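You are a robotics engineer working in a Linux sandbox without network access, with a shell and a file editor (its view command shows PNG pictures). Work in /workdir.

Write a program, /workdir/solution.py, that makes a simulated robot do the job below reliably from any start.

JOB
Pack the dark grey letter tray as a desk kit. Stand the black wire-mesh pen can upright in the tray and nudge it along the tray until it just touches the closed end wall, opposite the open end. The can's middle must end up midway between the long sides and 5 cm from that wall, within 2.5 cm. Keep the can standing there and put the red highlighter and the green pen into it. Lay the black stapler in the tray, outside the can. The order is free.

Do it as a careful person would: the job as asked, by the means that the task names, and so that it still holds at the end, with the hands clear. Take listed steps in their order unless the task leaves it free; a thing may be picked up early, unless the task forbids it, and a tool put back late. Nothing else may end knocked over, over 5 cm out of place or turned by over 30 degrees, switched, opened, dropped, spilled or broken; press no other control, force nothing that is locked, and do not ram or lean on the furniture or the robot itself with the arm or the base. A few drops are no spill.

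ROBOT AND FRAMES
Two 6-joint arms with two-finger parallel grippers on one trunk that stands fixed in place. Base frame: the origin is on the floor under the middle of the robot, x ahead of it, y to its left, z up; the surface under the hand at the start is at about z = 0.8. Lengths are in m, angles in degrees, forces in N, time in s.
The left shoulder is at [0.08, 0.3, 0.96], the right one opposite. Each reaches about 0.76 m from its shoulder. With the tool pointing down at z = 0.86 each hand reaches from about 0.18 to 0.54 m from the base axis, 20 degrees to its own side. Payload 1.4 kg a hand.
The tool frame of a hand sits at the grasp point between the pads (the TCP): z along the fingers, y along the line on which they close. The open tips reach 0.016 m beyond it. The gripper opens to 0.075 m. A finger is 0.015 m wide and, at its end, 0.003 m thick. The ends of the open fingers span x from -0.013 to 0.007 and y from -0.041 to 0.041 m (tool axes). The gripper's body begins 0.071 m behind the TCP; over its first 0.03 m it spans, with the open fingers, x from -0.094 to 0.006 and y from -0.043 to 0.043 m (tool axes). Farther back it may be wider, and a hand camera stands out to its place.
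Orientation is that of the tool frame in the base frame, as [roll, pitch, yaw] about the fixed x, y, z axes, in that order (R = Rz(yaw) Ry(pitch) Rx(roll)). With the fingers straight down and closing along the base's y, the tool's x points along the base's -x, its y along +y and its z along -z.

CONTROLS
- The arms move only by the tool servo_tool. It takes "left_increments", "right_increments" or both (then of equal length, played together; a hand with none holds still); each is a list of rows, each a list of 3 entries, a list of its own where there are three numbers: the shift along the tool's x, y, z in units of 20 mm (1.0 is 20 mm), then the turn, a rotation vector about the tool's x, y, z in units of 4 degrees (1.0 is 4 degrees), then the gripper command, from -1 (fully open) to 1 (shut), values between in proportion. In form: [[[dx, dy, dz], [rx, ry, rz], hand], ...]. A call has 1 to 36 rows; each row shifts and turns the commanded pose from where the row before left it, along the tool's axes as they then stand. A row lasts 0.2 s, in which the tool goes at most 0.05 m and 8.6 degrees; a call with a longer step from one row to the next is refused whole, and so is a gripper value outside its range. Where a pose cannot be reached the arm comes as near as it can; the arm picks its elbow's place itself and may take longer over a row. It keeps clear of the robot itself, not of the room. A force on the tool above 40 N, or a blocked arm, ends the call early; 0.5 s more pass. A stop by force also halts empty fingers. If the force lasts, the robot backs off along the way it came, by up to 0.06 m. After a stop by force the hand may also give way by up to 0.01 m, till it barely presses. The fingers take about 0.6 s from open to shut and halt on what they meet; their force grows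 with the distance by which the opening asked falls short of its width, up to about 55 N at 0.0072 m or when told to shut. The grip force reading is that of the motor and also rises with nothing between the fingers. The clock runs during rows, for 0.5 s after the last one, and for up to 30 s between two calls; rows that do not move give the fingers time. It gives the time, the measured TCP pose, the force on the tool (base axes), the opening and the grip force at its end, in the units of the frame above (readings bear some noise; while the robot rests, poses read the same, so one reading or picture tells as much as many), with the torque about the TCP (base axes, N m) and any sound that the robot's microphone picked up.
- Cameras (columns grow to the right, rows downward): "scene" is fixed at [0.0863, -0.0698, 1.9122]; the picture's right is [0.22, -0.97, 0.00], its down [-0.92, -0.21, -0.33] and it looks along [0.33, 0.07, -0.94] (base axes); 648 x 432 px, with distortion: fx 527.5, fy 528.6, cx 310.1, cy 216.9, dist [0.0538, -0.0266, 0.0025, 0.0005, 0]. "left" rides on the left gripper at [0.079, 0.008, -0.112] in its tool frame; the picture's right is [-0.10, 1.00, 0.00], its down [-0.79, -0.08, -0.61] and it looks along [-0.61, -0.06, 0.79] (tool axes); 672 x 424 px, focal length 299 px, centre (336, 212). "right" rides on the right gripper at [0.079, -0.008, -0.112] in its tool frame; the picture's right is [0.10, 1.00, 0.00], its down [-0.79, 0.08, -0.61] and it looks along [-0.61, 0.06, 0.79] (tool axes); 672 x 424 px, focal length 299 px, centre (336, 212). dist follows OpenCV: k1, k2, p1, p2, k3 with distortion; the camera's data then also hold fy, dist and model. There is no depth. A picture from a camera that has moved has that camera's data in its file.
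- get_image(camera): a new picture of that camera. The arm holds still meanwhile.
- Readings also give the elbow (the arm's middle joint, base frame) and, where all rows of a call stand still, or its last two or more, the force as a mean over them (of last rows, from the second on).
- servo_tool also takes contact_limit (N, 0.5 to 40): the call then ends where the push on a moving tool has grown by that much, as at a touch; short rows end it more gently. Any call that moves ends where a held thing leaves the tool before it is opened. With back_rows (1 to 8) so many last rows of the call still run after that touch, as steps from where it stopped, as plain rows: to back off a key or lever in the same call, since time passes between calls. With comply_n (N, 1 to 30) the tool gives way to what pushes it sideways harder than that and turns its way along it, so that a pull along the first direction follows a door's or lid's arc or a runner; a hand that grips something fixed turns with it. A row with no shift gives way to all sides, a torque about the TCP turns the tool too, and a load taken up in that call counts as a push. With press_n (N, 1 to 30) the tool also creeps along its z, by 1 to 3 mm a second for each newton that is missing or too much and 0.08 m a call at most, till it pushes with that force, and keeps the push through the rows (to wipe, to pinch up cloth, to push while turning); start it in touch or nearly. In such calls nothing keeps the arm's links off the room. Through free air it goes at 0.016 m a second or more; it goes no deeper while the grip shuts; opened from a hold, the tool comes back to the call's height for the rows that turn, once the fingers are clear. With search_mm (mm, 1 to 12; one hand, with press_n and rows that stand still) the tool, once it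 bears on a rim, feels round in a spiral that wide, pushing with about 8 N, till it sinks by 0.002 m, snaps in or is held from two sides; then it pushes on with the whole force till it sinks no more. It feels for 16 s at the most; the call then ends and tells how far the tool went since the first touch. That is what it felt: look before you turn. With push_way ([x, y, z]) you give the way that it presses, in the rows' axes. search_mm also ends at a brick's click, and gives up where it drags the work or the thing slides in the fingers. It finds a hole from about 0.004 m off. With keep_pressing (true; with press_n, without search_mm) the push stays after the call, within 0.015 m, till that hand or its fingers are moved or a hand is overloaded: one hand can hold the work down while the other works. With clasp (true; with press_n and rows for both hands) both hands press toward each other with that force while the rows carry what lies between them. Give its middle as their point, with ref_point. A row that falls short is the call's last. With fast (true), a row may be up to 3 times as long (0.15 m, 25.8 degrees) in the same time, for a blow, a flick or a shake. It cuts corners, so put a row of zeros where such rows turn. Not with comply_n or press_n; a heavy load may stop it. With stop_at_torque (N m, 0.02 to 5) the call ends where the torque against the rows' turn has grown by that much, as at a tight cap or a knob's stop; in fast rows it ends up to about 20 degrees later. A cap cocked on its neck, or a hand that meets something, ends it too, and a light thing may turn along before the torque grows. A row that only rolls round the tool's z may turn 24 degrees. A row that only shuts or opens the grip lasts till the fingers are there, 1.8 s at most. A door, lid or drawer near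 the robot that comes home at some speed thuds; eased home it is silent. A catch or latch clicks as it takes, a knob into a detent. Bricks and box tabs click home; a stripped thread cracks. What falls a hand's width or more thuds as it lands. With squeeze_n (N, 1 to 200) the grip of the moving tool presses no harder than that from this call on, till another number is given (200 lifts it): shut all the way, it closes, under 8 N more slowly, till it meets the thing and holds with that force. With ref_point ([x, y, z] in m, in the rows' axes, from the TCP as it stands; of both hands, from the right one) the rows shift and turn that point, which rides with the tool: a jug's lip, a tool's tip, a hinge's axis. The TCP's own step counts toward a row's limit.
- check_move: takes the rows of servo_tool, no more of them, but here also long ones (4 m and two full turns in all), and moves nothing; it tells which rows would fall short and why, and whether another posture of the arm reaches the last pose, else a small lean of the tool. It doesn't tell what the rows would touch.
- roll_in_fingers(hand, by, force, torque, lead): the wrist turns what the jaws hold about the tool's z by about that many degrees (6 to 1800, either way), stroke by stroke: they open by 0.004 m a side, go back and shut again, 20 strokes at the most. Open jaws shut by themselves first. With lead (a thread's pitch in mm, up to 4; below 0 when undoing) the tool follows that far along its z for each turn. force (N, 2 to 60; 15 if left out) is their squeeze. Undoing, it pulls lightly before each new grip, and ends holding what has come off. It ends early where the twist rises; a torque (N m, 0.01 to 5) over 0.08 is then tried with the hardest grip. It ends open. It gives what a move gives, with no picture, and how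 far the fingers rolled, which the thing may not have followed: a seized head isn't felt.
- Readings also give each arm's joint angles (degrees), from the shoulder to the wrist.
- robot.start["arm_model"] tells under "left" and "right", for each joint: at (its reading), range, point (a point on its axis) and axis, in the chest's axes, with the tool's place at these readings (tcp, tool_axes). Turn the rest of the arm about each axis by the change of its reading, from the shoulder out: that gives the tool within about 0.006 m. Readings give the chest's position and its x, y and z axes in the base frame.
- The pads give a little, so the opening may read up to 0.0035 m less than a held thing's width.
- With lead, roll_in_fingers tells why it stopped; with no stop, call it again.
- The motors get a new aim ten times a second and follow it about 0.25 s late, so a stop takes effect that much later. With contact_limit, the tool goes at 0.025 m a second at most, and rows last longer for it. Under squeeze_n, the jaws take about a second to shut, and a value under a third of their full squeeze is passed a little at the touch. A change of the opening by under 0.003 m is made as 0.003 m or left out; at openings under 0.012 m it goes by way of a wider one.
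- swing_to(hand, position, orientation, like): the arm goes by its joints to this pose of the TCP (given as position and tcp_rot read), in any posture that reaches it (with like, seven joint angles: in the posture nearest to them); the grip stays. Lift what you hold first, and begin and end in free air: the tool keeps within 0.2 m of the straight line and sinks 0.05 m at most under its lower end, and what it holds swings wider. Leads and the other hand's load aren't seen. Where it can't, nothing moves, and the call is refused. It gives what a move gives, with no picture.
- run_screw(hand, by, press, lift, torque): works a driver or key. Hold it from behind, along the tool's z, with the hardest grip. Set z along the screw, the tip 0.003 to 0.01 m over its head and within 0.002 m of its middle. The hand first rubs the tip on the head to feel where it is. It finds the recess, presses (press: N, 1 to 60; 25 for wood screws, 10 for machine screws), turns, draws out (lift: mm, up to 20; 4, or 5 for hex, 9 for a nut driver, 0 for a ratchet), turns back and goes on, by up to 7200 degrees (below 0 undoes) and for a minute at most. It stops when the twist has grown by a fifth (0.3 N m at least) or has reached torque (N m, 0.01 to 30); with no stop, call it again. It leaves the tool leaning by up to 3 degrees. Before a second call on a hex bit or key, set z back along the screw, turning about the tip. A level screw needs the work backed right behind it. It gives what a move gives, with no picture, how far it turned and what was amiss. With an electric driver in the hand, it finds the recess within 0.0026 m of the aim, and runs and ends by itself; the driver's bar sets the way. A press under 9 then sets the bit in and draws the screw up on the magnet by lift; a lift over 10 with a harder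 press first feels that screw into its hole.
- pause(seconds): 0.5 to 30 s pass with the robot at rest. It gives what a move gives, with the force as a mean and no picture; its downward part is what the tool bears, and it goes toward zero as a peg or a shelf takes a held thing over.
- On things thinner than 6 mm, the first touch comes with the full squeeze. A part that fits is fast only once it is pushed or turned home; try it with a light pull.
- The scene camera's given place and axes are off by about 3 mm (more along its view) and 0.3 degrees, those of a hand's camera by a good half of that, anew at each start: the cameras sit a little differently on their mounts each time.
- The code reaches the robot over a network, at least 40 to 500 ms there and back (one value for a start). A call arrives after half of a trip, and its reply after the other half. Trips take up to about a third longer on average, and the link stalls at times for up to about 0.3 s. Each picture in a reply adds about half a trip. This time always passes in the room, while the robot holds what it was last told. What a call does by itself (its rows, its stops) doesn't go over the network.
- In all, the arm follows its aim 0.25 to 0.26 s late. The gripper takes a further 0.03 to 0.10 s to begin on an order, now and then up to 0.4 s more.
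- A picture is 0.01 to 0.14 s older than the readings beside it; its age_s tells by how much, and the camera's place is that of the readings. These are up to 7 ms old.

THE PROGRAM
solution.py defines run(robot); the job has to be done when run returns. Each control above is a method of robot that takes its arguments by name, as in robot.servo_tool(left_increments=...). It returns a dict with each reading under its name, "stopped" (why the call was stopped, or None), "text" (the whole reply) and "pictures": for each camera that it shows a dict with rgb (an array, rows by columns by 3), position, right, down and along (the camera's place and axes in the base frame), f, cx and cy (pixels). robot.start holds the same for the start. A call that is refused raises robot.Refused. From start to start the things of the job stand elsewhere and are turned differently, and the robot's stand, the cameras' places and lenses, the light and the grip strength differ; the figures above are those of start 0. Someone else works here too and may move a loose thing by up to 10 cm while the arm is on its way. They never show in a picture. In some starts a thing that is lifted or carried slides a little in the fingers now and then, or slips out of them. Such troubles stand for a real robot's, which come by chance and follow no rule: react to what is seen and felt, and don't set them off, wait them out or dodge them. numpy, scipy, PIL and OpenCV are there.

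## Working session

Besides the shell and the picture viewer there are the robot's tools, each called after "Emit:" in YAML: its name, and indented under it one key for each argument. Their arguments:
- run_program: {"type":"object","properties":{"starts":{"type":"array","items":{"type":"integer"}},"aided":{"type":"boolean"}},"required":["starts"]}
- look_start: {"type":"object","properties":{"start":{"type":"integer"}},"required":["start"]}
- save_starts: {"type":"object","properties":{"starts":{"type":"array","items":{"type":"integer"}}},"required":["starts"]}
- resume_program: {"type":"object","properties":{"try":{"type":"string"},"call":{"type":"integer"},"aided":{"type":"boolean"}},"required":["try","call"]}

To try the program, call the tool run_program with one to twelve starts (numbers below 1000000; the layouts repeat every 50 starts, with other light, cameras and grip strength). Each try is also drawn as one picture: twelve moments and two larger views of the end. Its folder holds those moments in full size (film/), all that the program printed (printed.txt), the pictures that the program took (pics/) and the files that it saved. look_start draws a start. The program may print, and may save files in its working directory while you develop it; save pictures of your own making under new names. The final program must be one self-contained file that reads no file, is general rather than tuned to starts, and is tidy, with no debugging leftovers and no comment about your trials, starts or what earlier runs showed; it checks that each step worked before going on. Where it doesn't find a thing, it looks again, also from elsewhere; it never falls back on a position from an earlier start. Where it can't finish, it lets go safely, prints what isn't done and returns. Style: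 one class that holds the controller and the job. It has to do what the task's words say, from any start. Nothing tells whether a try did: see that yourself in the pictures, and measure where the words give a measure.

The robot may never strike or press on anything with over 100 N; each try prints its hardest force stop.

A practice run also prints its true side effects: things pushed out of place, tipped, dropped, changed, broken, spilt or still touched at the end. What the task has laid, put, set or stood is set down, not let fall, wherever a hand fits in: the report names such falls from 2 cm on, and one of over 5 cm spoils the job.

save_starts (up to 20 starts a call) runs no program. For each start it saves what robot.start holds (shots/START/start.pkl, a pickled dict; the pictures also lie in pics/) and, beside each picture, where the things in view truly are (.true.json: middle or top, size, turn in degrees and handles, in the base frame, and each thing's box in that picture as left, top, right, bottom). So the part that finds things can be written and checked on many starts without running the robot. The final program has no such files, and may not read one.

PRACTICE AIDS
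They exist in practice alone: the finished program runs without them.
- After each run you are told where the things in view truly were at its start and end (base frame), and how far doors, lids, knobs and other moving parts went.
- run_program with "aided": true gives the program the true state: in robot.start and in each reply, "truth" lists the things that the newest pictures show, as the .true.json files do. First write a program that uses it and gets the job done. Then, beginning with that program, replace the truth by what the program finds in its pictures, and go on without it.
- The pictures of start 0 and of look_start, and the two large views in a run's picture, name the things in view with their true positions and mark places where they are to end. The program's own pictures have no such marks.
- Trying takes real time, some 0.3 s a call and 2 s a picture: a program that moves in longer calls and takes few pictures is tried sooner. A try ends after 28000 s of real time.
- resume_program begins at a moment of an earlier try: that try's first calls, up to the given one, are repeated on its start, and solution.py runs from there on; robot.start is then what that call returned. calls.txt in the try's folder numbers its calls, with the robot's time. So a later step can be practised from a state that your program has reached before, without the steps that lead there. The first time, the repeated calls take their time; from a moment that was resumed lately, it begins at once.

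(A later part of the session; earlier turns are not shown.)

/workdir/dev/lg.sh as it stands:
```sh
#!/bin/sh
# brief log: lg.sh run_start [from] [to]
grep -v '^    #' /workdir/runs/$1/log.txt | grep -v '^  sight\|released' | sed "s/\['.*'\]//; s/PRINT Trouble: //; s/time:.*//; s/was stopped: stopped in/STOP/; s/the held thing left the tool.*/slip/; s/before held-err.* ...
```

```bash
cd /workdir; dev/lg.sh 013_start16 | tail -22 | head -13; grep -n "PLAN pen" runs/013_start16/log.txt | head -3; awk '/^PLAN pen/{n++} n>=1{print} /released pen/{c++; if(c==2) exit}' runs/013_start16/log.txt | tail -42 | cut -c1-175
```

```text
  MOVED #218 pen pot [662 -18 853] by [5 2 0] yaw 52.0 52.0 tilt 0
  MOVED #218 highlighter [652 -16 866] by [4 2 0] yaw -176.0 -176.0 tilt 107
  MOVED #219 pen pot [667 -16 853] by [9 9 0] yaw 52.0 47.0 tilt 0
  MOVED #219 highlighter [656 -14 866] by [9 12 0] yaw -176.0 175.0 tilt 106
  release pen [629 -39 886] yaw -148.0 tilt 63 foot 0.823
  MOVED #220 pen [629 -39 886] by [-30 -17 -32] yaw -148.0 -147.0 tilt 51
SURVEY #228 tra 0.79/1.0[-3 -8]-0 | can^ 0.59/0.9[-3 -9] | sta^ 0.67/0.6[-2 -4]-1 | hig - | hig^ in can | pen 0.66/0.7[16 -10]-11  can in tray [127 14 4] true [125 11 4]
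found no way to move the pen
SURVEY #234 tra 0.79/1.0[-3 -8]-0 | can^ 0.61/1.0[-0 -6] | sta^ 0.79/0.5[-0 -2]-1 | hig - | hig^ in can | pen 0.64/0.8[16 -11]-12  can in tray [126 15 4] true [125 11 4]
found no way to move the pen
SURVEY #244 tra 0.79/1.0[-3 -8]-0 | can^ 0.61/1.0[-1 -6] | sta^ - | sta^ 0.73/0.7[-2 -7]+178 | hig - | hig^ in can | pen 0.65/0.8[18 -10]-13  can in tray [127 11 4] true [125 11 4]
found no way to move the pen
SURVEY #254 tra 0.79/1.0[-3 -8]-0 | can^ 0.59/1.0[-1 -6] | sta^ - | sta^ 0.73/0.8[-1 -10]-0 | hig - | hig^ in can | pen 0.62/0.8[17 -10]-11  can in tray [126 14 4] true [125 11 4]
170:PLAN pen right 0.3 stand None
    #237 t637 r travel<check<find<survey<survey n29 at [597 -170 1075] e[-2 3 -1] a0.3 F[-9 -4 -4] w0.0300  
  sight #238 r check<find<survey<survey [ 26  35  55  42 -30 -46] off [-1.1 -1.5  1.9 -0.2  0.7  1.6] jump [-1 1 1] *tra 0.76/0.5[-2 -7]-0 can 0.61/1.0[-1 -6] pen 0.00/0.7[16 
    #240 t649 r travel<park<check<find<survey n43 at [205 -508 1040] e[-2 1 2] a0.4 F[3 -2 2] w0.0300  
    #242 t657 l travel<check<find<survey<survey n26 at [505 94 945] e[-3 -1 -0] a0.8 F[-11 6 -4] w0.0578  
  sight #243 l check<find<survey<survey [-24  45  51  67  -3  13] off [-1.4 -2.5  3.2 -3.3  1.6 -3. ] jump [0 1 -2] *tra 0.83/0.3[-2 -6]-0 can 0.62/1.0[0 -7] sta 0.65/0.7[-2 -
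    #244 t665 l travel<park<check<find<survey n28 at [206 510 1035] e[-1 1 -3] a0.6 F[1 -0 -2] w0.0578  
SURVEY #244 tra 0.79/1.0[-3 -8]-0 | can^ 0.61/1.0[-1 -6] | sta^ - | sta^ 0.73/0.7[-2 -7]+178 | hig - | hig^ in can | pen 0.65/0.8[18 -10]-13 ['can', 'highlighter', 'nudge', 's
PRINT Trouble: found no way to move the pen
    #247 t679 r travel<check<find<survey<survey n28 at [606 -127 1025] e[-0 2 -2] a0.5 F[-11 -5 -4] w0.0300  
  sight #248 r check<find<survey<survey [ 24  37  58  37 -12 -28] off [-1.  -1.5  2.2 -0.3  0.5  1.6] jump [-0 -1 -2] *tra 0.79/0.4[-3 -9]-0 can 0.56/1.0[-1 -7] pen -0.00/0.3[
    #250 t691 r travel<park<check<find<survey n44 at [204 -510 1040] e[-3 -0 2] a0.3 F[3 -1 2] w0.0300  
    #252 t699 l travel<check<find<survey<survey n26 at [502 84 947] e[2 -1 2] a0.4 F[2 -2 1] w0.0578  
  sight #253 l check<find<survey<survey [-27  35  69  49   2  11] off [-1.5 -3.   3.4 -3.   1.3 -3.3] jump [-2 -0 2] *tra 0.84/0.4[-3 -9]-0 can 0.66/1.0[-1 -7] sta 0.48/0.7[-2
    #254 t707 l travel<park<check<find<survey n26 at [206 509 1037] e[-1 -1 -1] a0.3 F[3 2 2] w0.0578  
SURVEY #254 tra 0.79/1.0[-3 -8]-0 | can^ 0.59/1.0[-1 -6] | sta^ - | sta^ 0.73/0.8[-1 -10]-0 | hig - | hig^ in can | pen 0.62/0.8[17 -10]-11 ['can', 'highlighter', 'nudge', 'st
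PRINT Trouble: found no way to move the pen
    #257 t720 r travel<check<find<survey<survey n23 at [563 -234 1057] e[-1 5 -2] a0.6 F[-7 -3 -5] w0.0300  
  sight #258 r check<find<survey<survey [ 16  36  46  62 -19 -20] off [-1.2 -1.8  2.3 -0.4  0.7  1.6] jump [-0 -1 2] *tra 0.61/0.4[-3 -7]-0 can 0.59/1.0[-2 -6] pen 0.00/0.4[17
    #259 t727 r travel<park<check<find<survey n22 at [207 -510 1040] e[0 -1 2] a0.7 F[2 -3 4] w0.0300  
    #261 t734 l travel<check<find<survey<survey n22 at [423 125 998] e[-3 1 -0] a0.7 F[-8 5 -3] w0.0578  
  sight #262 l check<find<survey<survey [-20  24  72  68  -7 -10] off [-1.4 -3.5  3.6 -3.2  1.3 -3.1] jump [-0 1 3] *tra 0.79/0.6[-1 -9]-0 can 0.77/0.7[-1 -6] sta 0.82/1.0[-1 
    #263 t742 l travel<park<check<find<survey n23 at [208 513 1040] e[1 3 2] a0.6 F[-0 -2 -1] w0.0578  
SURVEY #263 tra 0.79/1.0[-3 -8]-0 | can^ 0.59/1.0[-1 -6] | sta^ - | sta^ 0.82/1.0[-2 -7]-0 | hig - | hig^ in can | pen 0.61/0.8[17 -10]-12 ['can', 'highlighter', 'nudge', 'sta
PRINT Trouble: found no way to move the pen
    #266 t757 r travel<check<find<survey<survey n31 at [607 -186 1031] e[1 1 4] a0.7 F[-5 -2 -1] w0.0300  
  sight #267 r check<find<survey<survey [ 17  42  44  52  -9 -20] off [-1.2 -1.9  2.5 -0.1  0.8  1.7] jump [-2 -0 -1] *tra 0.62/0.3[-3 -7]-0 can 0.56/1.0[-2 -6] pen -0.00/0.5[
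    #268 t764 r travel<park<check<find<survey n25 at [206 -508 1038] e[-1 2 0] a0.8 F[3 -2 1] w0.0300  
    #270 t772 l travel<check<find<survey<survey n26 at [491 95 944] e[-0 0 1] a0.3 F[-3 1 -1] w0.0578  
  sight #271 l check<find<survey<survey [-26  35  71  51   3   6] off [-1.4 -3.5  4.1 -3.2  1.3 -3. ] jump [-2 1 -3] *tra 0.79/0.3[-3 -7]-0 can 0.66/1.0[-2 -6] sta 0.73/0.8[-3
    #272 t780 l travel<park<check<find<survey n26 at [206 508 1035] e[-1 -2 -3] a0.8 F[2 1 0] w0.0578  
SURVEY #272 tra 0.79/1.0[-3 -8]-0 | can^ 0.55/1.0[-2 -6] | sta^ - | sta^ 0.76/0.8[-1 -8]-1 | hig - | hig^ in can | pen 0.64/0.8[17 -10]-12 ['can', 'highlighter', 'nudge', 'sta
PRINT Trouble: found no way to move the pen
    #276 t798 r travel<check<find<survey<survey n41 at [547 9 1140] e[0 4 3] a0.5 F[-3 -5 -2] w0.0300  
  sight #277 r check<find<survey<survey [ 46  40  42  46 -33 -86] off [-1.2 -1.9  2.7 -0.4  1.2  1.5] jump [0 2 -0] *tra 0.81/0.5[-3 -9]-0 can 0.51/1.0[-2 -9] sta 0.83/1.0[-1 
    #279 t810 r travel<park<check<find<survey n41 at [204 -508 1037] e[-3 2 -1] a0.4 F[2 -1 2] w0.0300  
SURVEY #279 tra 0.79/1.0[-3 -8]-0 | can^ 0.56/1.0[-1 -9] | sta^ 0.83/1.0[-1 -7]-1 | hig - | hig^ in can | pen 0.66/0.7[17 -10]-11 ['can', 'highlighter', 'nudge', 'stapler'] ca
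PRINT Trouble: found no way to move the pen
    #282 t826 r travel<check<find<survey<survey n36 at [577 -44 1148] e[-1 6 -2] a0.3 F[-8 -7 -6] w0.0300  
  sight #283 r check<find<survey<survey [ 39  38  41  45 -27 -69] off [-1.3 -1.8  2.7 -0.6  1.4  1.1] jump [1 0 -0] *tra 0.93/0.5[-2 -11]-0 can 0.60/1.0[-1 -9] sta 0.71/0.6[-1
    #285 t840 r travel<park<check<find<survey n54 at [203 -507 1040] e[-4 2 2] a0.2 F[-1 1 -1] w0.0300  
SURVEY #285 tra 0.79/1.0[-3 -8]-0 | can^ 0.62/1.0[-1 -9] | sta^ 0.76/0.6[-2 -6]+1 | hig - | hig^ in can | pen 0.67/0.7[16 -10]-11 ['can', 'highlighter', 'nudge', 'stapler'] ca
PRINT Not done: pen
```

```bash
cd /workdir && grep -B11 -A1 "fingers missed" runs/013_start23/log.txt | cut -c1-175 | head -28; echo; grep -B8 "fingers missed" runs/013_start22/log.txt | cut -c1-175
```

```text
    #122 t296 r travel<show<approach<pick n39 at [239 -184 884] e[-1 1 -1] a0.4 F[-0 -2 1] w0.0420  
  sight #123 r show<approach<pick [ 44   4 125  58  -3 -54] off [ 0.8 -2.5  2.6 -2.4  0.2  2.9] jump [-2 1 -2] tra 0.79/0.2[-8 -2]-0 sta 0.98/0.3[-7 -4]-1 *hig 0.77/1.0[-3 -0]
    #124 t298 r travel<approach<pick n3 at [242 -154 886] e[1 -1 -0] a0.6 F[-2 -2 -1] w0.0420  
    #126 t300 r descend<pick n4 at [241 -153 858] e[0 -0 -0] a0.3 F[-1 -2 1] w0.0420  
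  sight #127 r descend<pick [ 47   6 127  49   0 -57] off [ 0.8 -2.5  2.7 -2.5 -0.   2.9] jump [0 -1 -0] tra 0.70/0.2[-8 -2]-0 sta 1.00/0.2[-7 -4]-1 *hig 0.81/0.8[-3 -0]+0
    #128 t303 r descend<pick n4 at [240 -152 841] e[-1 1 1] a0.3 F[0 -1 2] w0.0420  
  sight #129 r descend<pick [ 47   9 129  44   0 -56] off [ 0.8 -2.4  2.8 -2.5 -0.1  2.9] jump [-0 -1 -1] tra 0.75/0.1[-8 -2]-0 *hig 0.80/0.8[-3 0]+0
    #130 t305 r descend<pick n4 at [240 -154 824] e[-1 -1 -1] a0.3 F[1 0 2] w0.0420  
    #131 t306 r descend<pick n4 at [241 -154 816] e[-0 -1 6] a0.3 F[-2 -0 8] w0.0419  
    #132 t312 r jaws<pick n2 at [243 -153 816] e[2 -1 6] a1.0 F[-2 0 8] w0.0322  
    #133 t313 r jaws<pick n2 at [239 -154 817] e[-2 -1 7] a0.5 F[-2 0 10] w0.0421  
PRINT Trouble: the fingers missed the highlighter
    #134 t316 r withdraw<rise<park<survey n13 at [241 -155 957] e[0 -2 1] a0.2 F[1 -0 -3] w0.0423  
--
    #149 t371 r travel<show<approach<pick n40 at [247 -179 888] e[-2 0 -1] a0.5 F[0 -1 2] w0.0423  
  sight #150 r show<approach<pick [ 45   4 123  59  -4 -60] off [ 0.9 -2.7  2.9 -2.7  0.1  3.2] jump [-0 1 0] tra 0.75/0.2[-6 -0]-0 sta 1.00/0.2[-3 -5]-0 *hig 0.76/1.0[-2 -0]+
    #151 t374 r travel<approach<pick n3 at [243 -153 888] e[2 1 2] a0.7 F[-1 -3 -1] w0.0423  
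    #153 t376 r descend<pick n5 at [240 -153 856] e[-1 0 -2] a0.1 F[1 -0 2] w0.0423  
  sight #154 r descend<pick [ 47   7 127  49   0 -57] off [ 0.9 -2.7  3.  -2.7 -0.1  3. ] jump [0 -1 -0] tra 0.76/0.1[-6 -0]-0 sta 1.00/0.1[-3 -4]-0 *hig 0.80/0.8[-2 -0]+0
    #155 t378 r descend<pick n4 at [241 -154 839] e[-1 -1 -0] a0.4 F[-0 0 2] w0.0423  
  sight #156 r descend<pick [ 47   9 129  45   0 -56] off [ 1.  -2.6  3.  -2.8 -0.2  3.1] jump [0 -0 -0] tra 0.72/0.1[-6 -0]-0 *hig 0.81/0.8[-3 -0]-0
    #157 t380 r descend<pick n4 at [241 -153 825] e[-1 0 -0] a0.2 F[2 2 1] w0.0423  
    #158 t381 r descend<pick n4 at [241 -154 816] e[0 -1 6] a0.3 F[-1 1 8] w0.0423  
    #159 t387 r jaws<pick n2 at [243 -153 816] e[2 0 6] a1.1 F[-3 1 9] w0.0322  
    #160 t388 r jaws<pick n2 at [239 -154 816] e[-2 -1 6] a0.6 F[-1 2 8] w0.0420  
PRINT Trouble: the fingers missed the highlighter
    #161 t392 r withdraw<rise<park<survey n13 at [241 -155 957] e[0 -2 1] a0.4 F[0 -1 -2] w0.0423  
--

  sight #159 l descend<pick [-58  64  40  62  18  86] off [ 0.8  1.4 -1.2  1.1 -0.6  0.5] jump [-1 -1 -1] *hig 0.75/0.8[6 1]+1 pen 0.49/0.2[3 -0]-1
    #160 t412 l descend<pick n4 at [442 -126 842] e[0 -0 -0] a0.1 F[-7 12 0] w0.0416  
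  sight #161 l descend<pick [-58  67  37  62  18  86] off [ 0.8  1.4 -1.2  1.  -0.6  0.6] jump [0 -0 -0] *hig 0.75/0.8[6 1]+1 pen 0.60/0.1[2 -0]-1
  MOVED #162 highlighter [475 -101 808] by [85 -7 1] yaw 36.0 33.0 tilt 0
    #162 t415 l descend<pick n4 at [441 -124 823] e[-1 2 -5] a0.7 F[2 -3 1] w0.0416  
    #163 t417 l descend<pick n4 at [441 -125 821] e[-1 1 7] a0.4 F[-1 1 4] w0.0419  
    #164 t420 l jaws<pick n2 at [442 -126 815] e[0 -0 2] a0.3 F[-5 7 2] w0.0000  
    #165 t422 l jaws<pick n2 at [445 -132 822] e[3 -6 9] a2.0 F[2 -2 1] w0.0423  
PRINT Trouble: the fingers missed the highlighter
```

```bash
cd /workdir && wc -l src/*.py && cat src/a_head.py src/b_motion.py
```

```text
  128 src/a_head.py
  295 src/b_motion.py
  430 src/c_vision.py
  360 src/d_job.py
  121 src/e_tail.py
 1334 total
"""Packs a letter tray as a desk kit: pen can against the closed end, two pens in the can, stapler beside it.

The job runs as a loop: look at the table, do the first step that is still open, look again.
Poses are 4 x 4 matrices in the base frame, lengths are in m and angles in degrees. A thing's frame
lies under its middle, with x along it (for the tray: toward the closed end). An arm's angles are
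azimuth, shoulder, elbow, wrist pitch, wrist swing and roll.
"""
from collections import Counter
from types import SimpleNamespace as Record

import cv2
import numpy as np
from numpy.linalg import inv, norm
from scipy.optimize import least_squares
from scipy.spatial.transform import Rotation

TABLE = 0.8
TRAY_FLOOR, TRAY_HEIGHT = 0.004, 0.072
TRAY_OUTSIDE, TRAY_INSIDE = np.array([0.17, 0.125]), np.array([0.164, 0.1175])
CAN_RADIUS, CAN_BORE, CAN_HEIGHT, CAN_FLOOR = 0.04, 0.036, 0.098, 0.003
CAN_AT_WALL = TRAY_INSIDE[0] - CAN_RADIUS
SIZES = {'highlighter': (0.122, 0.017, 0.017), 'pen': (0.142, 0.01, 0.01), 'stapler': (0.15, 0.038, 0.058)}
PENS = ('highlighter', 'pen')
STEPS = ('can', 'nudge', 'stapler', 'highlighter', 'pen')

# Per thing: the opening to come down with, the opening to let go with, the squeeze (N), the lift, and the least
# slide in the fingers that the hand camera tells apart from its own error.
HANDLING = {
    'can': Record(opening=0.052, release=0.036, squeeze=35, lift=0.09, slide=0.003),
    'highlighter': Record(opening=0.042, release=0.036, squeeze=25, lift=0.07, slide=0.014),
    'pen': Record(opening=0.036, release=0.03, squeeze=25, lift=0.07, slide=0.016),
    'stapler': Record(opening=0.07, release=0.058, squeeze=45, lift=0.09, slide=np.inf),
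}

FULL_OPENING, FINGERTIP = 0.075, 0.016
SHOULDER_AHEAD, ELBOW_STRAIGHT, WRIST_LENGTH, WRIST_TO_TCP = 0.02, 13.8, 0.0741, (0.0445, 0, 0.166)
LOWEST = np.array([-100, -80, ELBOW_STRAIGHT, -86, -86, -116])
HIGHEST = np.array([100, 110, 165, 86, 86, 116])
OFFSET_SPREAD = np.array([1.2, 1.0, 1.4, 2.4, 2.2, 3.2])
OFFSET_DRIFT = np.array([0.5, 0.5, 0.6, 0.8, 0.8, 1.0])
POSTURE_WEIGHTS = np.array([1, 1, 1, 0.6, 0.6, 0.4])
UNFIT = 11
WORKPLACE, NEAR = np.array([0.48, 0, TABLE]), 0.025
RUN_UP, OVERSHOOT, TOUCH, LOOSE_TOUCH = 0.016, 0.005, 0.0025, 0.006
DOWN = np.diag([-1., 1, -1, 1])
DARK, BLACK, RED, GREEN = range(4)

# Per thing: the colour map, its level and the height at which a core of some radius is filled with that level, the
# steps of a search in place and turn, and the scores from which a fit counts where it was expected and elsewhere.
LOOKS = {
    'tray': Record(colour=DARK, level=0.55, height=0.03, core=0.11, fill=0.3, step=0.014, turn=6, sure=0.3, found=0.35),
    'can': Record(colour=BLACK, level=0.6, height=0.004, core=0.016, fill=0.9, step=0.004, turn=360, sure=0.22, found=0.3),
    'stapler': Record(colour=BLACK, level=0.6, height=0.03, core=0.008, fill=0.9, step=0.007, turn=8, sure=0.26, found=0.5),
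    'highlighter': Record(colour=RED, level=0.65, height=0.008, core=0, fill=0.9, step=0.004, turn=8, sure=0.35, found=0.45),
    'pen': Record(colour=GREEN, level=0.7, height=0.005, core=0, fill=0.9, step=0.004, turn=6, sure=0.3, found=0.45),
}
FALLEN_CAN = Record(colour=BLACK, level=0.6, height=CAN_RADIUS, core=0.035, fill=0.25, step=0.006, turn=9)


def pose(x=0., y=0., z=0., yaw=0., pitch=0., roll=0.):
    """Poses with R = Rz(yaw) Ry(pitch) Rx(roll); the arguments broadcast."""
    x, y, z, *angles = np.broadcast_arrays(x, y, z, yaw, pitch, roll)
    (ca, cb, cc), (sa, sb, sc) = np.cos(np.radians(angles)), np.sin(np.radians(angles))
    zero = np.zeros(x.shape)
    return np.stack([ca * cb, ca * sb * sc - sa * cc, ca * sb * cc + sa * sc, x,
                     sa * cb, sa * sb * sc + ca * cc, sa * sb * cc - ca * sc, y,
                     -sb, cb * sc, cb * cc, z, zero, zero, zero, zero + 1], -1).reshape(x.shape + (4, 4))


def apply(poses, points):
    """Points (M x 3) carried by each of the poses."""
    return np.asarray(points) @ np.swapaxes(poses[..., :3, :3], -1, -2) + poses[..., None, :3, 3]


def spot(poses):
    """The position part of poses."""
    return poses[..., :3, 3]


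def shift(vectors):
    """Poses that only translate."""
    return pose(*np.moveaxis(np.asarray(vectors, float), -1, 0))


def displaced(frame, changes):
    """A frame shifted by x, y and z and turned about the vertical, for each row of changes."""
    return shift(spot(frame) + changes[..., :3]) @ pose(yaw=changes[..., 3]) @ shift(-spot(frame)) @ frame


def upright(frames):
    return frames[..., 2, 2] > 0.8


def bearing(vectors):
    """The direction of vectors about the vertical."""
    return np.degrees(np.arctan2(vectors[..., 1], vectors[..., 0]))


def grid(*axes):
    """All combinations of the given values, as one flat array per axis."""
    return [axis.ravel() for axis in np.meshgrid(*axes, indexing='ij')]


def circle(radius, height, count):
    """Points on a level circle."""
    angle = np.arange(count) * 2 * np.pi / count
    return np.c_[radius * np.cos(angle), radius * np.sin(angle), np.full(count, height)]


class DeskKit:
    """The controller of both arms and the job that they do."""

    def __init__(self, robot):
        self.robot = robot
        self.reading = robot.start
        self.random = np.random.default_rng(0)
        self.outlines = self.make_outlines()
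        self.things = {}
        self.scores = {}
        self.doubts = []
        self.close_ups = []
        self.done = set()
        self.tries = Counter()
        self.front = None
        self.clutter = np.ones((120, 140))
        self.can_stands = None
        self.arms = [self.make_arm('left', 1), self.make_arm('right', -1)]

    # ------------------------------------------------------------------ kinematics

    def make_arm(self, name, side):
        """An arm's measures and running state. `offset` is its true angles less its read ones."""
        points = np.array(self.robot.start['arm_model'][name]['point'])
        arm = Record(name=name, side=side, root=self.robot.start['chest position'] + points[0] * [1, 1, 0],
                     upper=norm(points[3] - points[2]), fore=norm(points[4] - points[3]),
                     offset=np.zeros(6), doubt=np.diag(OFFSET_SPREAD ** 2), sighted=None,
                     slack=np.zeros(6), lag=np.zeros(6), width=FULL_OPENING, load=None, spots=np.zeros((0, 5)),
                     rest=np.array([55. * side, -20, 110, 60, 0, 0]))
        arm.aim = self.read_tool(arm)
        arm.angles = self.measure(arm)
        return arm

    def read_tool(self, arm):
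        return pose(*self.reading[arm.name + '_position'], *self.reading[arm.name + '_tcp_rot'][::-1])

    def measure(self, arm):
        """The arm's true angles by the last reading."""
        return self.inverse(arm, self.read_tool(arm)) + arm.offset

    @staticmethod
    def chain(arm, angles):
        """The shoulder, the elbow, the wrist's pitch joint and the wrist's centre."""
        azimuth, shoulder, elbow, pitch = np.radians(np.moveaxis(angles, -1, 0)[:4])
        slopes = [np.pi / 2 + 0 * shoulder, shoulder, shoulder + elbow - np.radians(ELBOW_STRAIGHT),
                  shoulder + elbow + pitch]
        links = [length * np.stack([np.sin(slope) * np.cos(azimuth), np.sin(slope) * np.sin(azimuth), np.cos(slope)], -1)
                 for length, slope in zip((SHOULDER_AHEAD, arm.upper, arm.fore, WRIST_LENGTH), slopes)]
        return arm.root + np.cumsum(links, 0)

    def forward(self, arm, angles):
        azimuth, shoulder, elbow, pitch, swing, roll = np.moveaxis(angles, -1, 0)
        wrist = pose(*np.moveaxis(self.chain(arm, angles)[-1], -1, 0), azimuth, shoulder + elbow + pitch - 180, swing)
        return wrist @ DOWN @ pose(yaw=roll) @ pose(*WRIST_TO_TCP)

    @staticmethod
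    def solve(arm, tools):
        """The angles for tool poses, and the leeway: the degrees left to a joint's end or the mm left to full stretch."""
        axes = tools[..., :3, :3]
        wrist = spot(tools) - axes @ WRIST_TO_TCP - arm.root
        azimuth = np.arctan2(wrist[..., 1], wrist[..., 0])
        cos, sin = np.cos(azimuth), np.sin(azimuth)
        along = axes[..., 2]
        tilt = np.arctan2(along[..., 0] * cos + along[..., 1] * sin, -along[..., 2])
        swing = np.arcsin(np.clip(along[..., 1] * cos - along[..., 0] * sin, -1, 1))
        back = -np.stack([np.cos(tilt) * cos, np.cos(tilt) * sin, np.sin(tilt)], -1)
        roll = np.arctan2(-(back * axes[..., 1]).sum(-1), (back * axes[..., 0]).sum(-1))
        out = norm(wrist[..., :2], axis=-1) - SHOULDER_AHEAD - WRIST_LENGTH * np.sin(tilt)
        up = wrist[..., 2] + WRIST_LENGTH * np.cos(tilt)
        bend = np.arccos(np.clip((out ** 2 + up ** 2 - arm.upper ** 2 - arm.fore ** 2) / (2 * arm.upper * arm.fore), -1, 1))
        shoulder = np.arctan2(out, up) - np.arctan2(arm.fore * np.sin(bend), arm.upper + arm.fore * np.cos(bend))
        elbow = bend + np.radians(ELBOW_STRAIGHT)
        angles = np.degrees(np.stack([azimuth, shoulder, elbow, np.pi - tilt - shoulder - elbow, swing, roll], -1))
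        room = np.minimum(angles - np.maximum(arm.offset, 0) - LOWEST, HIGHEST + np.minimum(arm.offset, 0) - angles)
        return angles, np.minimum(room.min(-1), 1000 * (arm.upper + arm.fore - np.hypot(out, up)) - 2.5)

    def inverse(self, arm, tools):
        return self.solve(arm, tools)[0]

    def leeway(self, arm, tools):
        return self.solve(arm, tools)[1]

    # ------------------------------------------------------------------ motion

    def command(self, arm, rows, **options):
        """Plays rows of (shift, turn) with the arm's present opening; raises if the robot stops them."""
        grip = float(np.clip(1 - 2 * arm.width / FULL_OPENING, -1, 1))
        rows = [[list(step / 0.02), list(turn / 4), grip] for step, turn in rows]
        for first in range(0, len(rows), 36):
            self.reading = self.robot.servo_tool(**{arm.name + '_increments': rows[first:first + 36]}, **options)
            stop = self.reading['stopped']
            if stop:
                arm.aim, arm.angles = self.read_tool(arm), self.measure(arm)
                arm.slack, arm.lag = np.zeros(6), np.zeros(6)
                if arm.load and 'left the tool' in stop:
                    self.unload(arm)
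                raise RuntimeError('the %s arm was stopped: %s' % (arm.name, stop[:120]))

    def follow(self, arm, path, pace, touching=False):
        """Moves along a path of true angles, leading each joint by its dead band and by how it lagged last time."""
        path = np.vstack([arm.angles, np.clip(path, LOWEST + arm.offset, HIGHEST + arm.offset)])
        tools = self.forward(arm, path)
        steps = inv(tools[:-1]) @ tools[1:]
        turns = np.degrees(Rotation.from_matrix(steps[:, :3, :3]).magnitude())
        progress = np.r_[0, np.cumsum(np.maximum(norm(spot(steps), axis=1) / pace, turns / 5) + 1e-9)]
        share = np.linspace(0, 1, int(1.2 * progress[-1]) + 3)[1:]
        eased = (share - 0.1 * np.sin(2 * np.pi * share)) * progress[-1]
        rows = []
        for angles in np.stack([np.interp(eased, progress, joint) for joint in path.T], -1):
            arm.slack = np.clip(arm.slack + (angles - arm.angles) / 0.12, -1, 1)
            arm.lag = arm.lag * np.exp(-norm((angles - arm.angles) * POSTURE_WEIGHTS) / 120)
            dead_band = np.array([0.2, np.interp(angles[1], [-20, 60], [0.35, 0.95]), 0.45, 0.4, 0.2, 0.15])
            aim = self.forward(arm, angles - arm.offset + arm.lag + dead_band * arm.slack)
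            step = inv(arm.aim) @ aim
            turn = Rotation.from_matrix(step[:3, :3]).as_rotvec()
            parts = int(max(norm(spot(step)) / 0.048, np.degrees(norm(turn)) / 8.3)) + 1
            rows += [(Rotation.from_rotvec(-turn * part / parts).apply(spot(step) / parts), np.degrees(turn) / parts)
                     for part in range(parts)]
            arm.aim, arm.angles = aim, angles
        self.command(arm, rows)
        if not touching:
            found = self.measure(arm)
            arm.lag, arm.angles = np.clip(arm.lag + arm.angles - found, -4, 4), found

    def slide(self, arm, tools, pace=0.012, touching=False):
        """Moves through tool poses that lie close together, fading out how far the hand is off the first."""
        path = self.inverse(arm, tools)
        self.follow(arm, path + np.outer(np.linspace(1, 0, len(path)), arm.angles - path[0]), pace, touching)

    def travel(self, arm, goal):
        """Goes to the given angles by the clearest of a number of paths: raised, swung early or late, or bowed."""
        span = goal - arm.angles
        share = np.linspace(0, 1, int(np.abs(span * POSTURE_WEIGHTS).max() / 1.5) + 12)
        ends = self.clearance(arm, np.array([arm.angles, goal]))
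        allowed = np.minimum(0.035, np.minimum(ends[0] + 0.15 * share, ends[1] + 0.15 * (1 - share)))
        shapes = np.outer([0, 2, 4, 7, 10, 14, 20], [0, -1, 0, 0.5, 0, 0, 0])
        options = []
        for spread in (0.5, 1, 1, 0.6, 0.4, 0.3, 0):
            bows, delays = shapes[:, :6], shapes[:, 6].clip(-0.9, 0.9)
            warp = np.multiply.outer(np.outer(delays, np.minimum(share, 1 - share)), [-1, 1, 1, 1, 1, 1])
            bow = np.minimum(1, 1.5 * np.sin(np.pi * share))[:, None] * bows[:, None]
            paths = np.clip(arm.angles + (share[:, None] + warp) * span + bow, LOWEST + arm.offset, HIGHEST + arm.offset)
            lack = (allowed - self.clearance(arm, paths.reshape(-1, 6)).reshape(len(shapes), -1)).max(1)
            options += zip(np.maximum(lack, 0) / 0.001 + norm(bows, axis=1) / 5 + np.abs(delays), lack, paths, shapes)
            _, lack, path, shape = min(options, key=lambda option: option[0])
            if lack < 0.004:
                break
            shapes = self.random.normal(shape, spread * np.array([8, 10, 14, 12, 6, 0, 0.7]), (50, 7))
        if lack > 0.02:
            raise RuntimeError('no clear way for the %s arm' % arm.name)
        self.follow(arm, path, 0.02 if arm.load else 0.03)

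    def jaws(self, arm, width, **options):
        """Sets the opening and returns what it reads then."""
        arm.width = width
        self.command(arm, [(np.zeros(3), np.zeros(3))] * 2, **options)
        return self.reading[arm.name + '_opening']

    def ascent(self, arm, tools, way, give, shares):
        """Poses along `way` from the tools; `give` leans and draws in the far end so that it stays in reach."""
        shares = np.reshape(shares, (-1,) + (1,) * (tools.ndim - 2))
        pivot = shift(spot(tools)) @ pose(yaw=bearing(spot(tools) - arm.root))
        lean = pose(x=-0.0015 * give * shares ** 2, pitch=-give * shares ** 2)
        return shift(shares[..., None] * way) @ pivot @ lean @ inv(pivot) @ tools

    def way_out(self, arm, tool, way):
        """The straightest reachable run of poses from the tool pose along `way`."""
        runs = [self.ascent(arm, tool, np.asarray(way), give, np.linspace(0, 1, 16)) for give in (0, 3, 6, 10, 15, 22, 30)]
        return max(runs, key=lambda run: np.minimum(self.leeway(arm, run), 3).sum())

    def withdraw(self, arm, way):
        self.slide(arm, self.way_out(arm, self.forward(arm, arm.angles), way), 0.015)

    def rise(self, arm):
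        """Lifts the fingers and their load above the things on the table."""
        tool = self.forward(arm, arm.angles)
        lowest = spot(tool)[2] - FINGERTIP
        if arm.load:
            lowest = min(lowest, apply(tool @ inv(arm.load.grasp), self.balls(arm.load.name)[0])[:, 2].min())
        if lowest < TABLE + 0.115:
            self.withdraw(arm, [0, 0, TABLE + 0.14 - lowest])

    def park(self, arm):
        """Folds the arm away to its side."""
        if np.abs(arm.angles - arm.rest).max() > 10:
            self.rise(arm)
            self.travel(arm, arm.rest)

    # ------------------------------------------------------------------ room and clearance

    @staticmethod
    def finger_points(widths, count):
        """Points on the edges and backs of both fingers, in the tool frame, for each opening."""
        depth = FINGERTIP - 0.068 * np.linspace(0, 1, count) ** 1.3
        stations = [-0.052, -0.04, -0.018, FINGERTIP]
        slant = np.interp(depth, stations, [-0.094, -0.065, -0.04, -0.006])
        thick = np.interp(depth, stations, [0.027, 0.027, 0.011, 0.003])
        finger = np.vstack([np.c_[0.006 + across * (slant - 0.006), out * thick, depth]
                            for across, out in ((0, 0), (0, 1), (0.5, 1), (1, 0.7), (1, 0))])
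        finger = finger + np.multiply.outer(widths, [0, 0.5, 0])[..., None, :]
        return np.concatenate([finger, finger * [1, -1, 1]], -2)

    def arm_parts(self, arm, angles):
        """Groups of balls (centres, radius) that cover the arm up to the roots of the fingers."""
        tools, (shoulder, elbow, wrist, centre) = self.forward(arm, angles), self.chain(arm, angles)
        share = np.linspace(0, 1, 5)[:, None]
        body = np.stack(grid([-0.076, -0.044, -0.012], [-0.028, 0, 0.028], [-0.078]), -1)
        return [(apply(tools, body), 0.023),
                (apply(tools, [[-0.0445, 0, -0.11], [-0.0445, 0, -0.14]]), 0.035),
                (apply(tools, [[x, 0.008 * arm.side, -0.118] for x in (0, 0.017, 0.034, 0.051, 0.068)]), 0.009),
                (apply(tools, [[0.085, 0.008 * arm.side, -0.118]]), 0.018)] + [
            (start[..., None, :] + share * (end - start)[..., None, :], 0.045)
            for start, end in ((centre, wrist), (wrist, elbow), (elbow, shoulder))]

    @staticmethod
    def balls(name):
        """Centres and radius of balls that stand for a carried thing."""
        if name == 'can':
            return np.vstack([circle(CAN_RADIUS - 0.004, z, 14) for z in (0.004, 0.05, CAN_HEIGHT - 0.004)]), 0.004
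        length, width, height = SIZES[name]
        x, z = grid(np.linspace(width - length, length - width, 12) / 2, np.unique([width / 2, height - width / 2]))
        return np.c_[x, 0 * x, z], width / 2

    def obstacles(self):
        """Boxes (name, frame, half size): the things, the robot's stand, and the sides where other gear may stand."""
        boxes = []

        def add(name, frame, low, high):
            boxes.append((name, frame @ shift(np.add(low, high) / 2), np.abs(np.subtract(high, low)) / 2))

        add('stand', np.eye(4), (-0.3, -0.42, 0), (0.14, 0.42, 0.895))
        add('stand', np.eye(4), (-0.1, -0.06, 0), (0.06, 0.06, 2))
        left, right, back = 0.15, -0.15, 0.7
        for name, frame in self.things.items():
            if name in SIZES and not (name in PENS and name in self.done):
                add(name, frame, np.multiply(SIZES[name], [-0.5, -0.5, 0]), np.multiply(SIZES[name], [0.5, 0.5, 1]))
            reach = np.stack(grid([-1, 1], [-1, 1], [0]), -1) * ([*TRAY_OUTSIDE, 0] if name == 'tray' else 0.05)
            x, y, _ = apply(frame, reach).T
            left, right, back = max(left, y.max()), min(right, y.min()), max(back, x.max())
        if 'tray' in self.things:
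            tray, (x, y), (inner_x, inner_y) = self.things['tray'], TRAY_OUTSIDE, TRAY_INSIDE
            add('floor', tray, (-x, -y, 0), (x, y, TRAY_FLOOR))
            add('tray', tray, (inner_x, -y, 0), (x, y, TRAY_HEIGHT))
            add('tray', tray, (-x, -y, 0), (-inner_x, y, 0.024))
            for side in (-1, 1):
                add('tray', tray, (-x, side * inner_y, 0), (x, side * y, TRAY_HEIGHT))
                add('tray', tray, (-x, side * (y - 0.035), 0), (-inner_x, side * y, TRAY_HEIGHT))
        add('gear', np.eye(4), (0.48, max(left + 0.03, 0.32), 0), (2, 2, 2))
        add('gear', np.eye(4), (0.68, left + 0.02, 0), (2, 2, TABLE + 0.2))
        add('gear', np.eye(4), (0.56, -2, 0), (2, right - 0.04, TABLE + 0.13))
        add('gear', np.eye(4), (back + 0.05, -2, 0), (2, 2, 2))
        return boxes

    def distance(self, points, skip=()):
        """The distance of points from everything on the table and from the table itself."""
        points = points.astype(np.float32)
        gap = points[..., 2] - (-1 if 'table' in skip else TABLE)
        for name, frame, half in self.obstacles():
            if name not in skip:
                beyond = np.abs(apply(inv(frame).astype(np.float32), points)) - half.astype(np.float32)
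                outside = np.maximum(beyond, 0) ** 2
                inside = np.minimum(np.maximum(np.maximum(beyond[..., 0], beyond[..., 1]), beyond[..., 2]), 0)
                gap = np.minimum(gap, np.sqrt(outside[..., 0] + outside[..., 1] + outside[..., 2]) + inside)
        if 'can' in self.things and 'can' not in skip:
            x, y, z = np.moveaxis(apply(inv(self.things['can']), points), -1, 0)
            aside = np.hypot(x, y) - CAN_RADIUS + 0.0015
            aside = np.where(z < CAN_FLOOR, np.maximum(aside, 0), np.abs(aside))
            above = np.maximum(np.abs(z - CAN_HEIGHT / 2) - CAN_HEIGHT / 2, 0)
            gap = np.minimum(gap, np.hypot(aside, above) - 0.0015)
            if self.done & set(PENS) and 'pens' not in skip:
                gap = np.minimum(gap, np.hypot(aside, np.maximum(z - CAN_HEIGHT - 0.025, 0)) - 0.015)
        return gap

    def clearance(self, arm, angles, width=None, load=None, touch=()):
        """The least gap around the arm and its load. The fingers and the load may meet what `touch` names."""
        load = load or arm.load
        held = (load.name,) if load else ()
        tools = self.forward(arm, angles)
        fingers = apply(tools, self.finger_points(arm.width if width is None else width, 8))
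        gap = self.distance(fingers, held + touch).min(-1)
        parts = self.arm_parts(arm, angles)
        centres = np.concatenate([part for part, _ in parts], -2)[..., :-2, :]
        radii = np.concatenate([np.full(part.shape[-2], radius) for part, radius in parts])[:-2]
        other = next(other for other in self.arms if other is not arm)
        around = np.minimum(self.distance(centres, held), np.hypot(
            np.maximum(self.from_clutter(centres), 0), np.maximum(centres[..., 2] - TABLE - 0.03, 0)))
        around = np.minimum(around, norm(centres - self.chain(other, other.angles)[-1], axis=-1) - 0.17)
        around = np.minimum(around, norm(centres - arm.root, axis=-1) - 0.06)
        gap = np.minimum(gap, (around - radii).min(-1))
        if load:
            centres, radius = self.balls(load.name)
            gap = np.minimum(gap, self.distance(apply(tools @ inv(load.grasp), centres), held + touch).min(-1) - radius)
        return gap

    def rate(self, arm, tools, width, touch, name=None, grasps=None, way=(0, 0, 0.08)):
        """The cost of working at each tool pose (over UNFIT where it can't be done), with `name` held by `grasps`."""
        shape = tools.shape[:-2]
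        tools = tools.reshape(-1, 4, 4)
        way = np.broadcast_to(way, shape + (3,)).reshape(-1, 3)
        angles, room = self.solve(arm, tools)
        cost = np.full(len(tools), np.inf)
        for chunk in np.array_split(np.flatnonzero(room > 0), np.count_nonzero(room > 0) // 1000 + 1):
            if not len(chunk):
                continue
            above = np.max([np.minimum(self.leeway(arm, self.ascent(arm, tools[chunk], way[chunk], give, 1.)[0]), 5)
                            - give / 2 for give in (0, 6, 15)], 0)
            load = name and Record(name=name, grasp=np.broadcast_to(grasps, shape + (4, 4)).reshape(-1, 4, 4)[chunk])
            gap = self.clearance(arm, angles[chunk], np.broadcast_to(width, shape).ravel()[chunk], load, touch)
            strain = (np.maximum(1 - room[chunk] / 12, 0) ** 2 + np.maximum(1 - above / 5, 0) ** 2 / 4
                      + (angles[chunk, 4] / 100) ** 2 + (angles[chunk, 5] / 250) ** 2)
            squeeze = 5 * np.maximum(1 - gap / 0.024, 0) ** 2 + 2000 * np.maximum(0.004 - gap, 0)
            cost[chunk] = np.where(above > -10, strain + squeeze, np.inf)
        return cost.reshape(shape)
```

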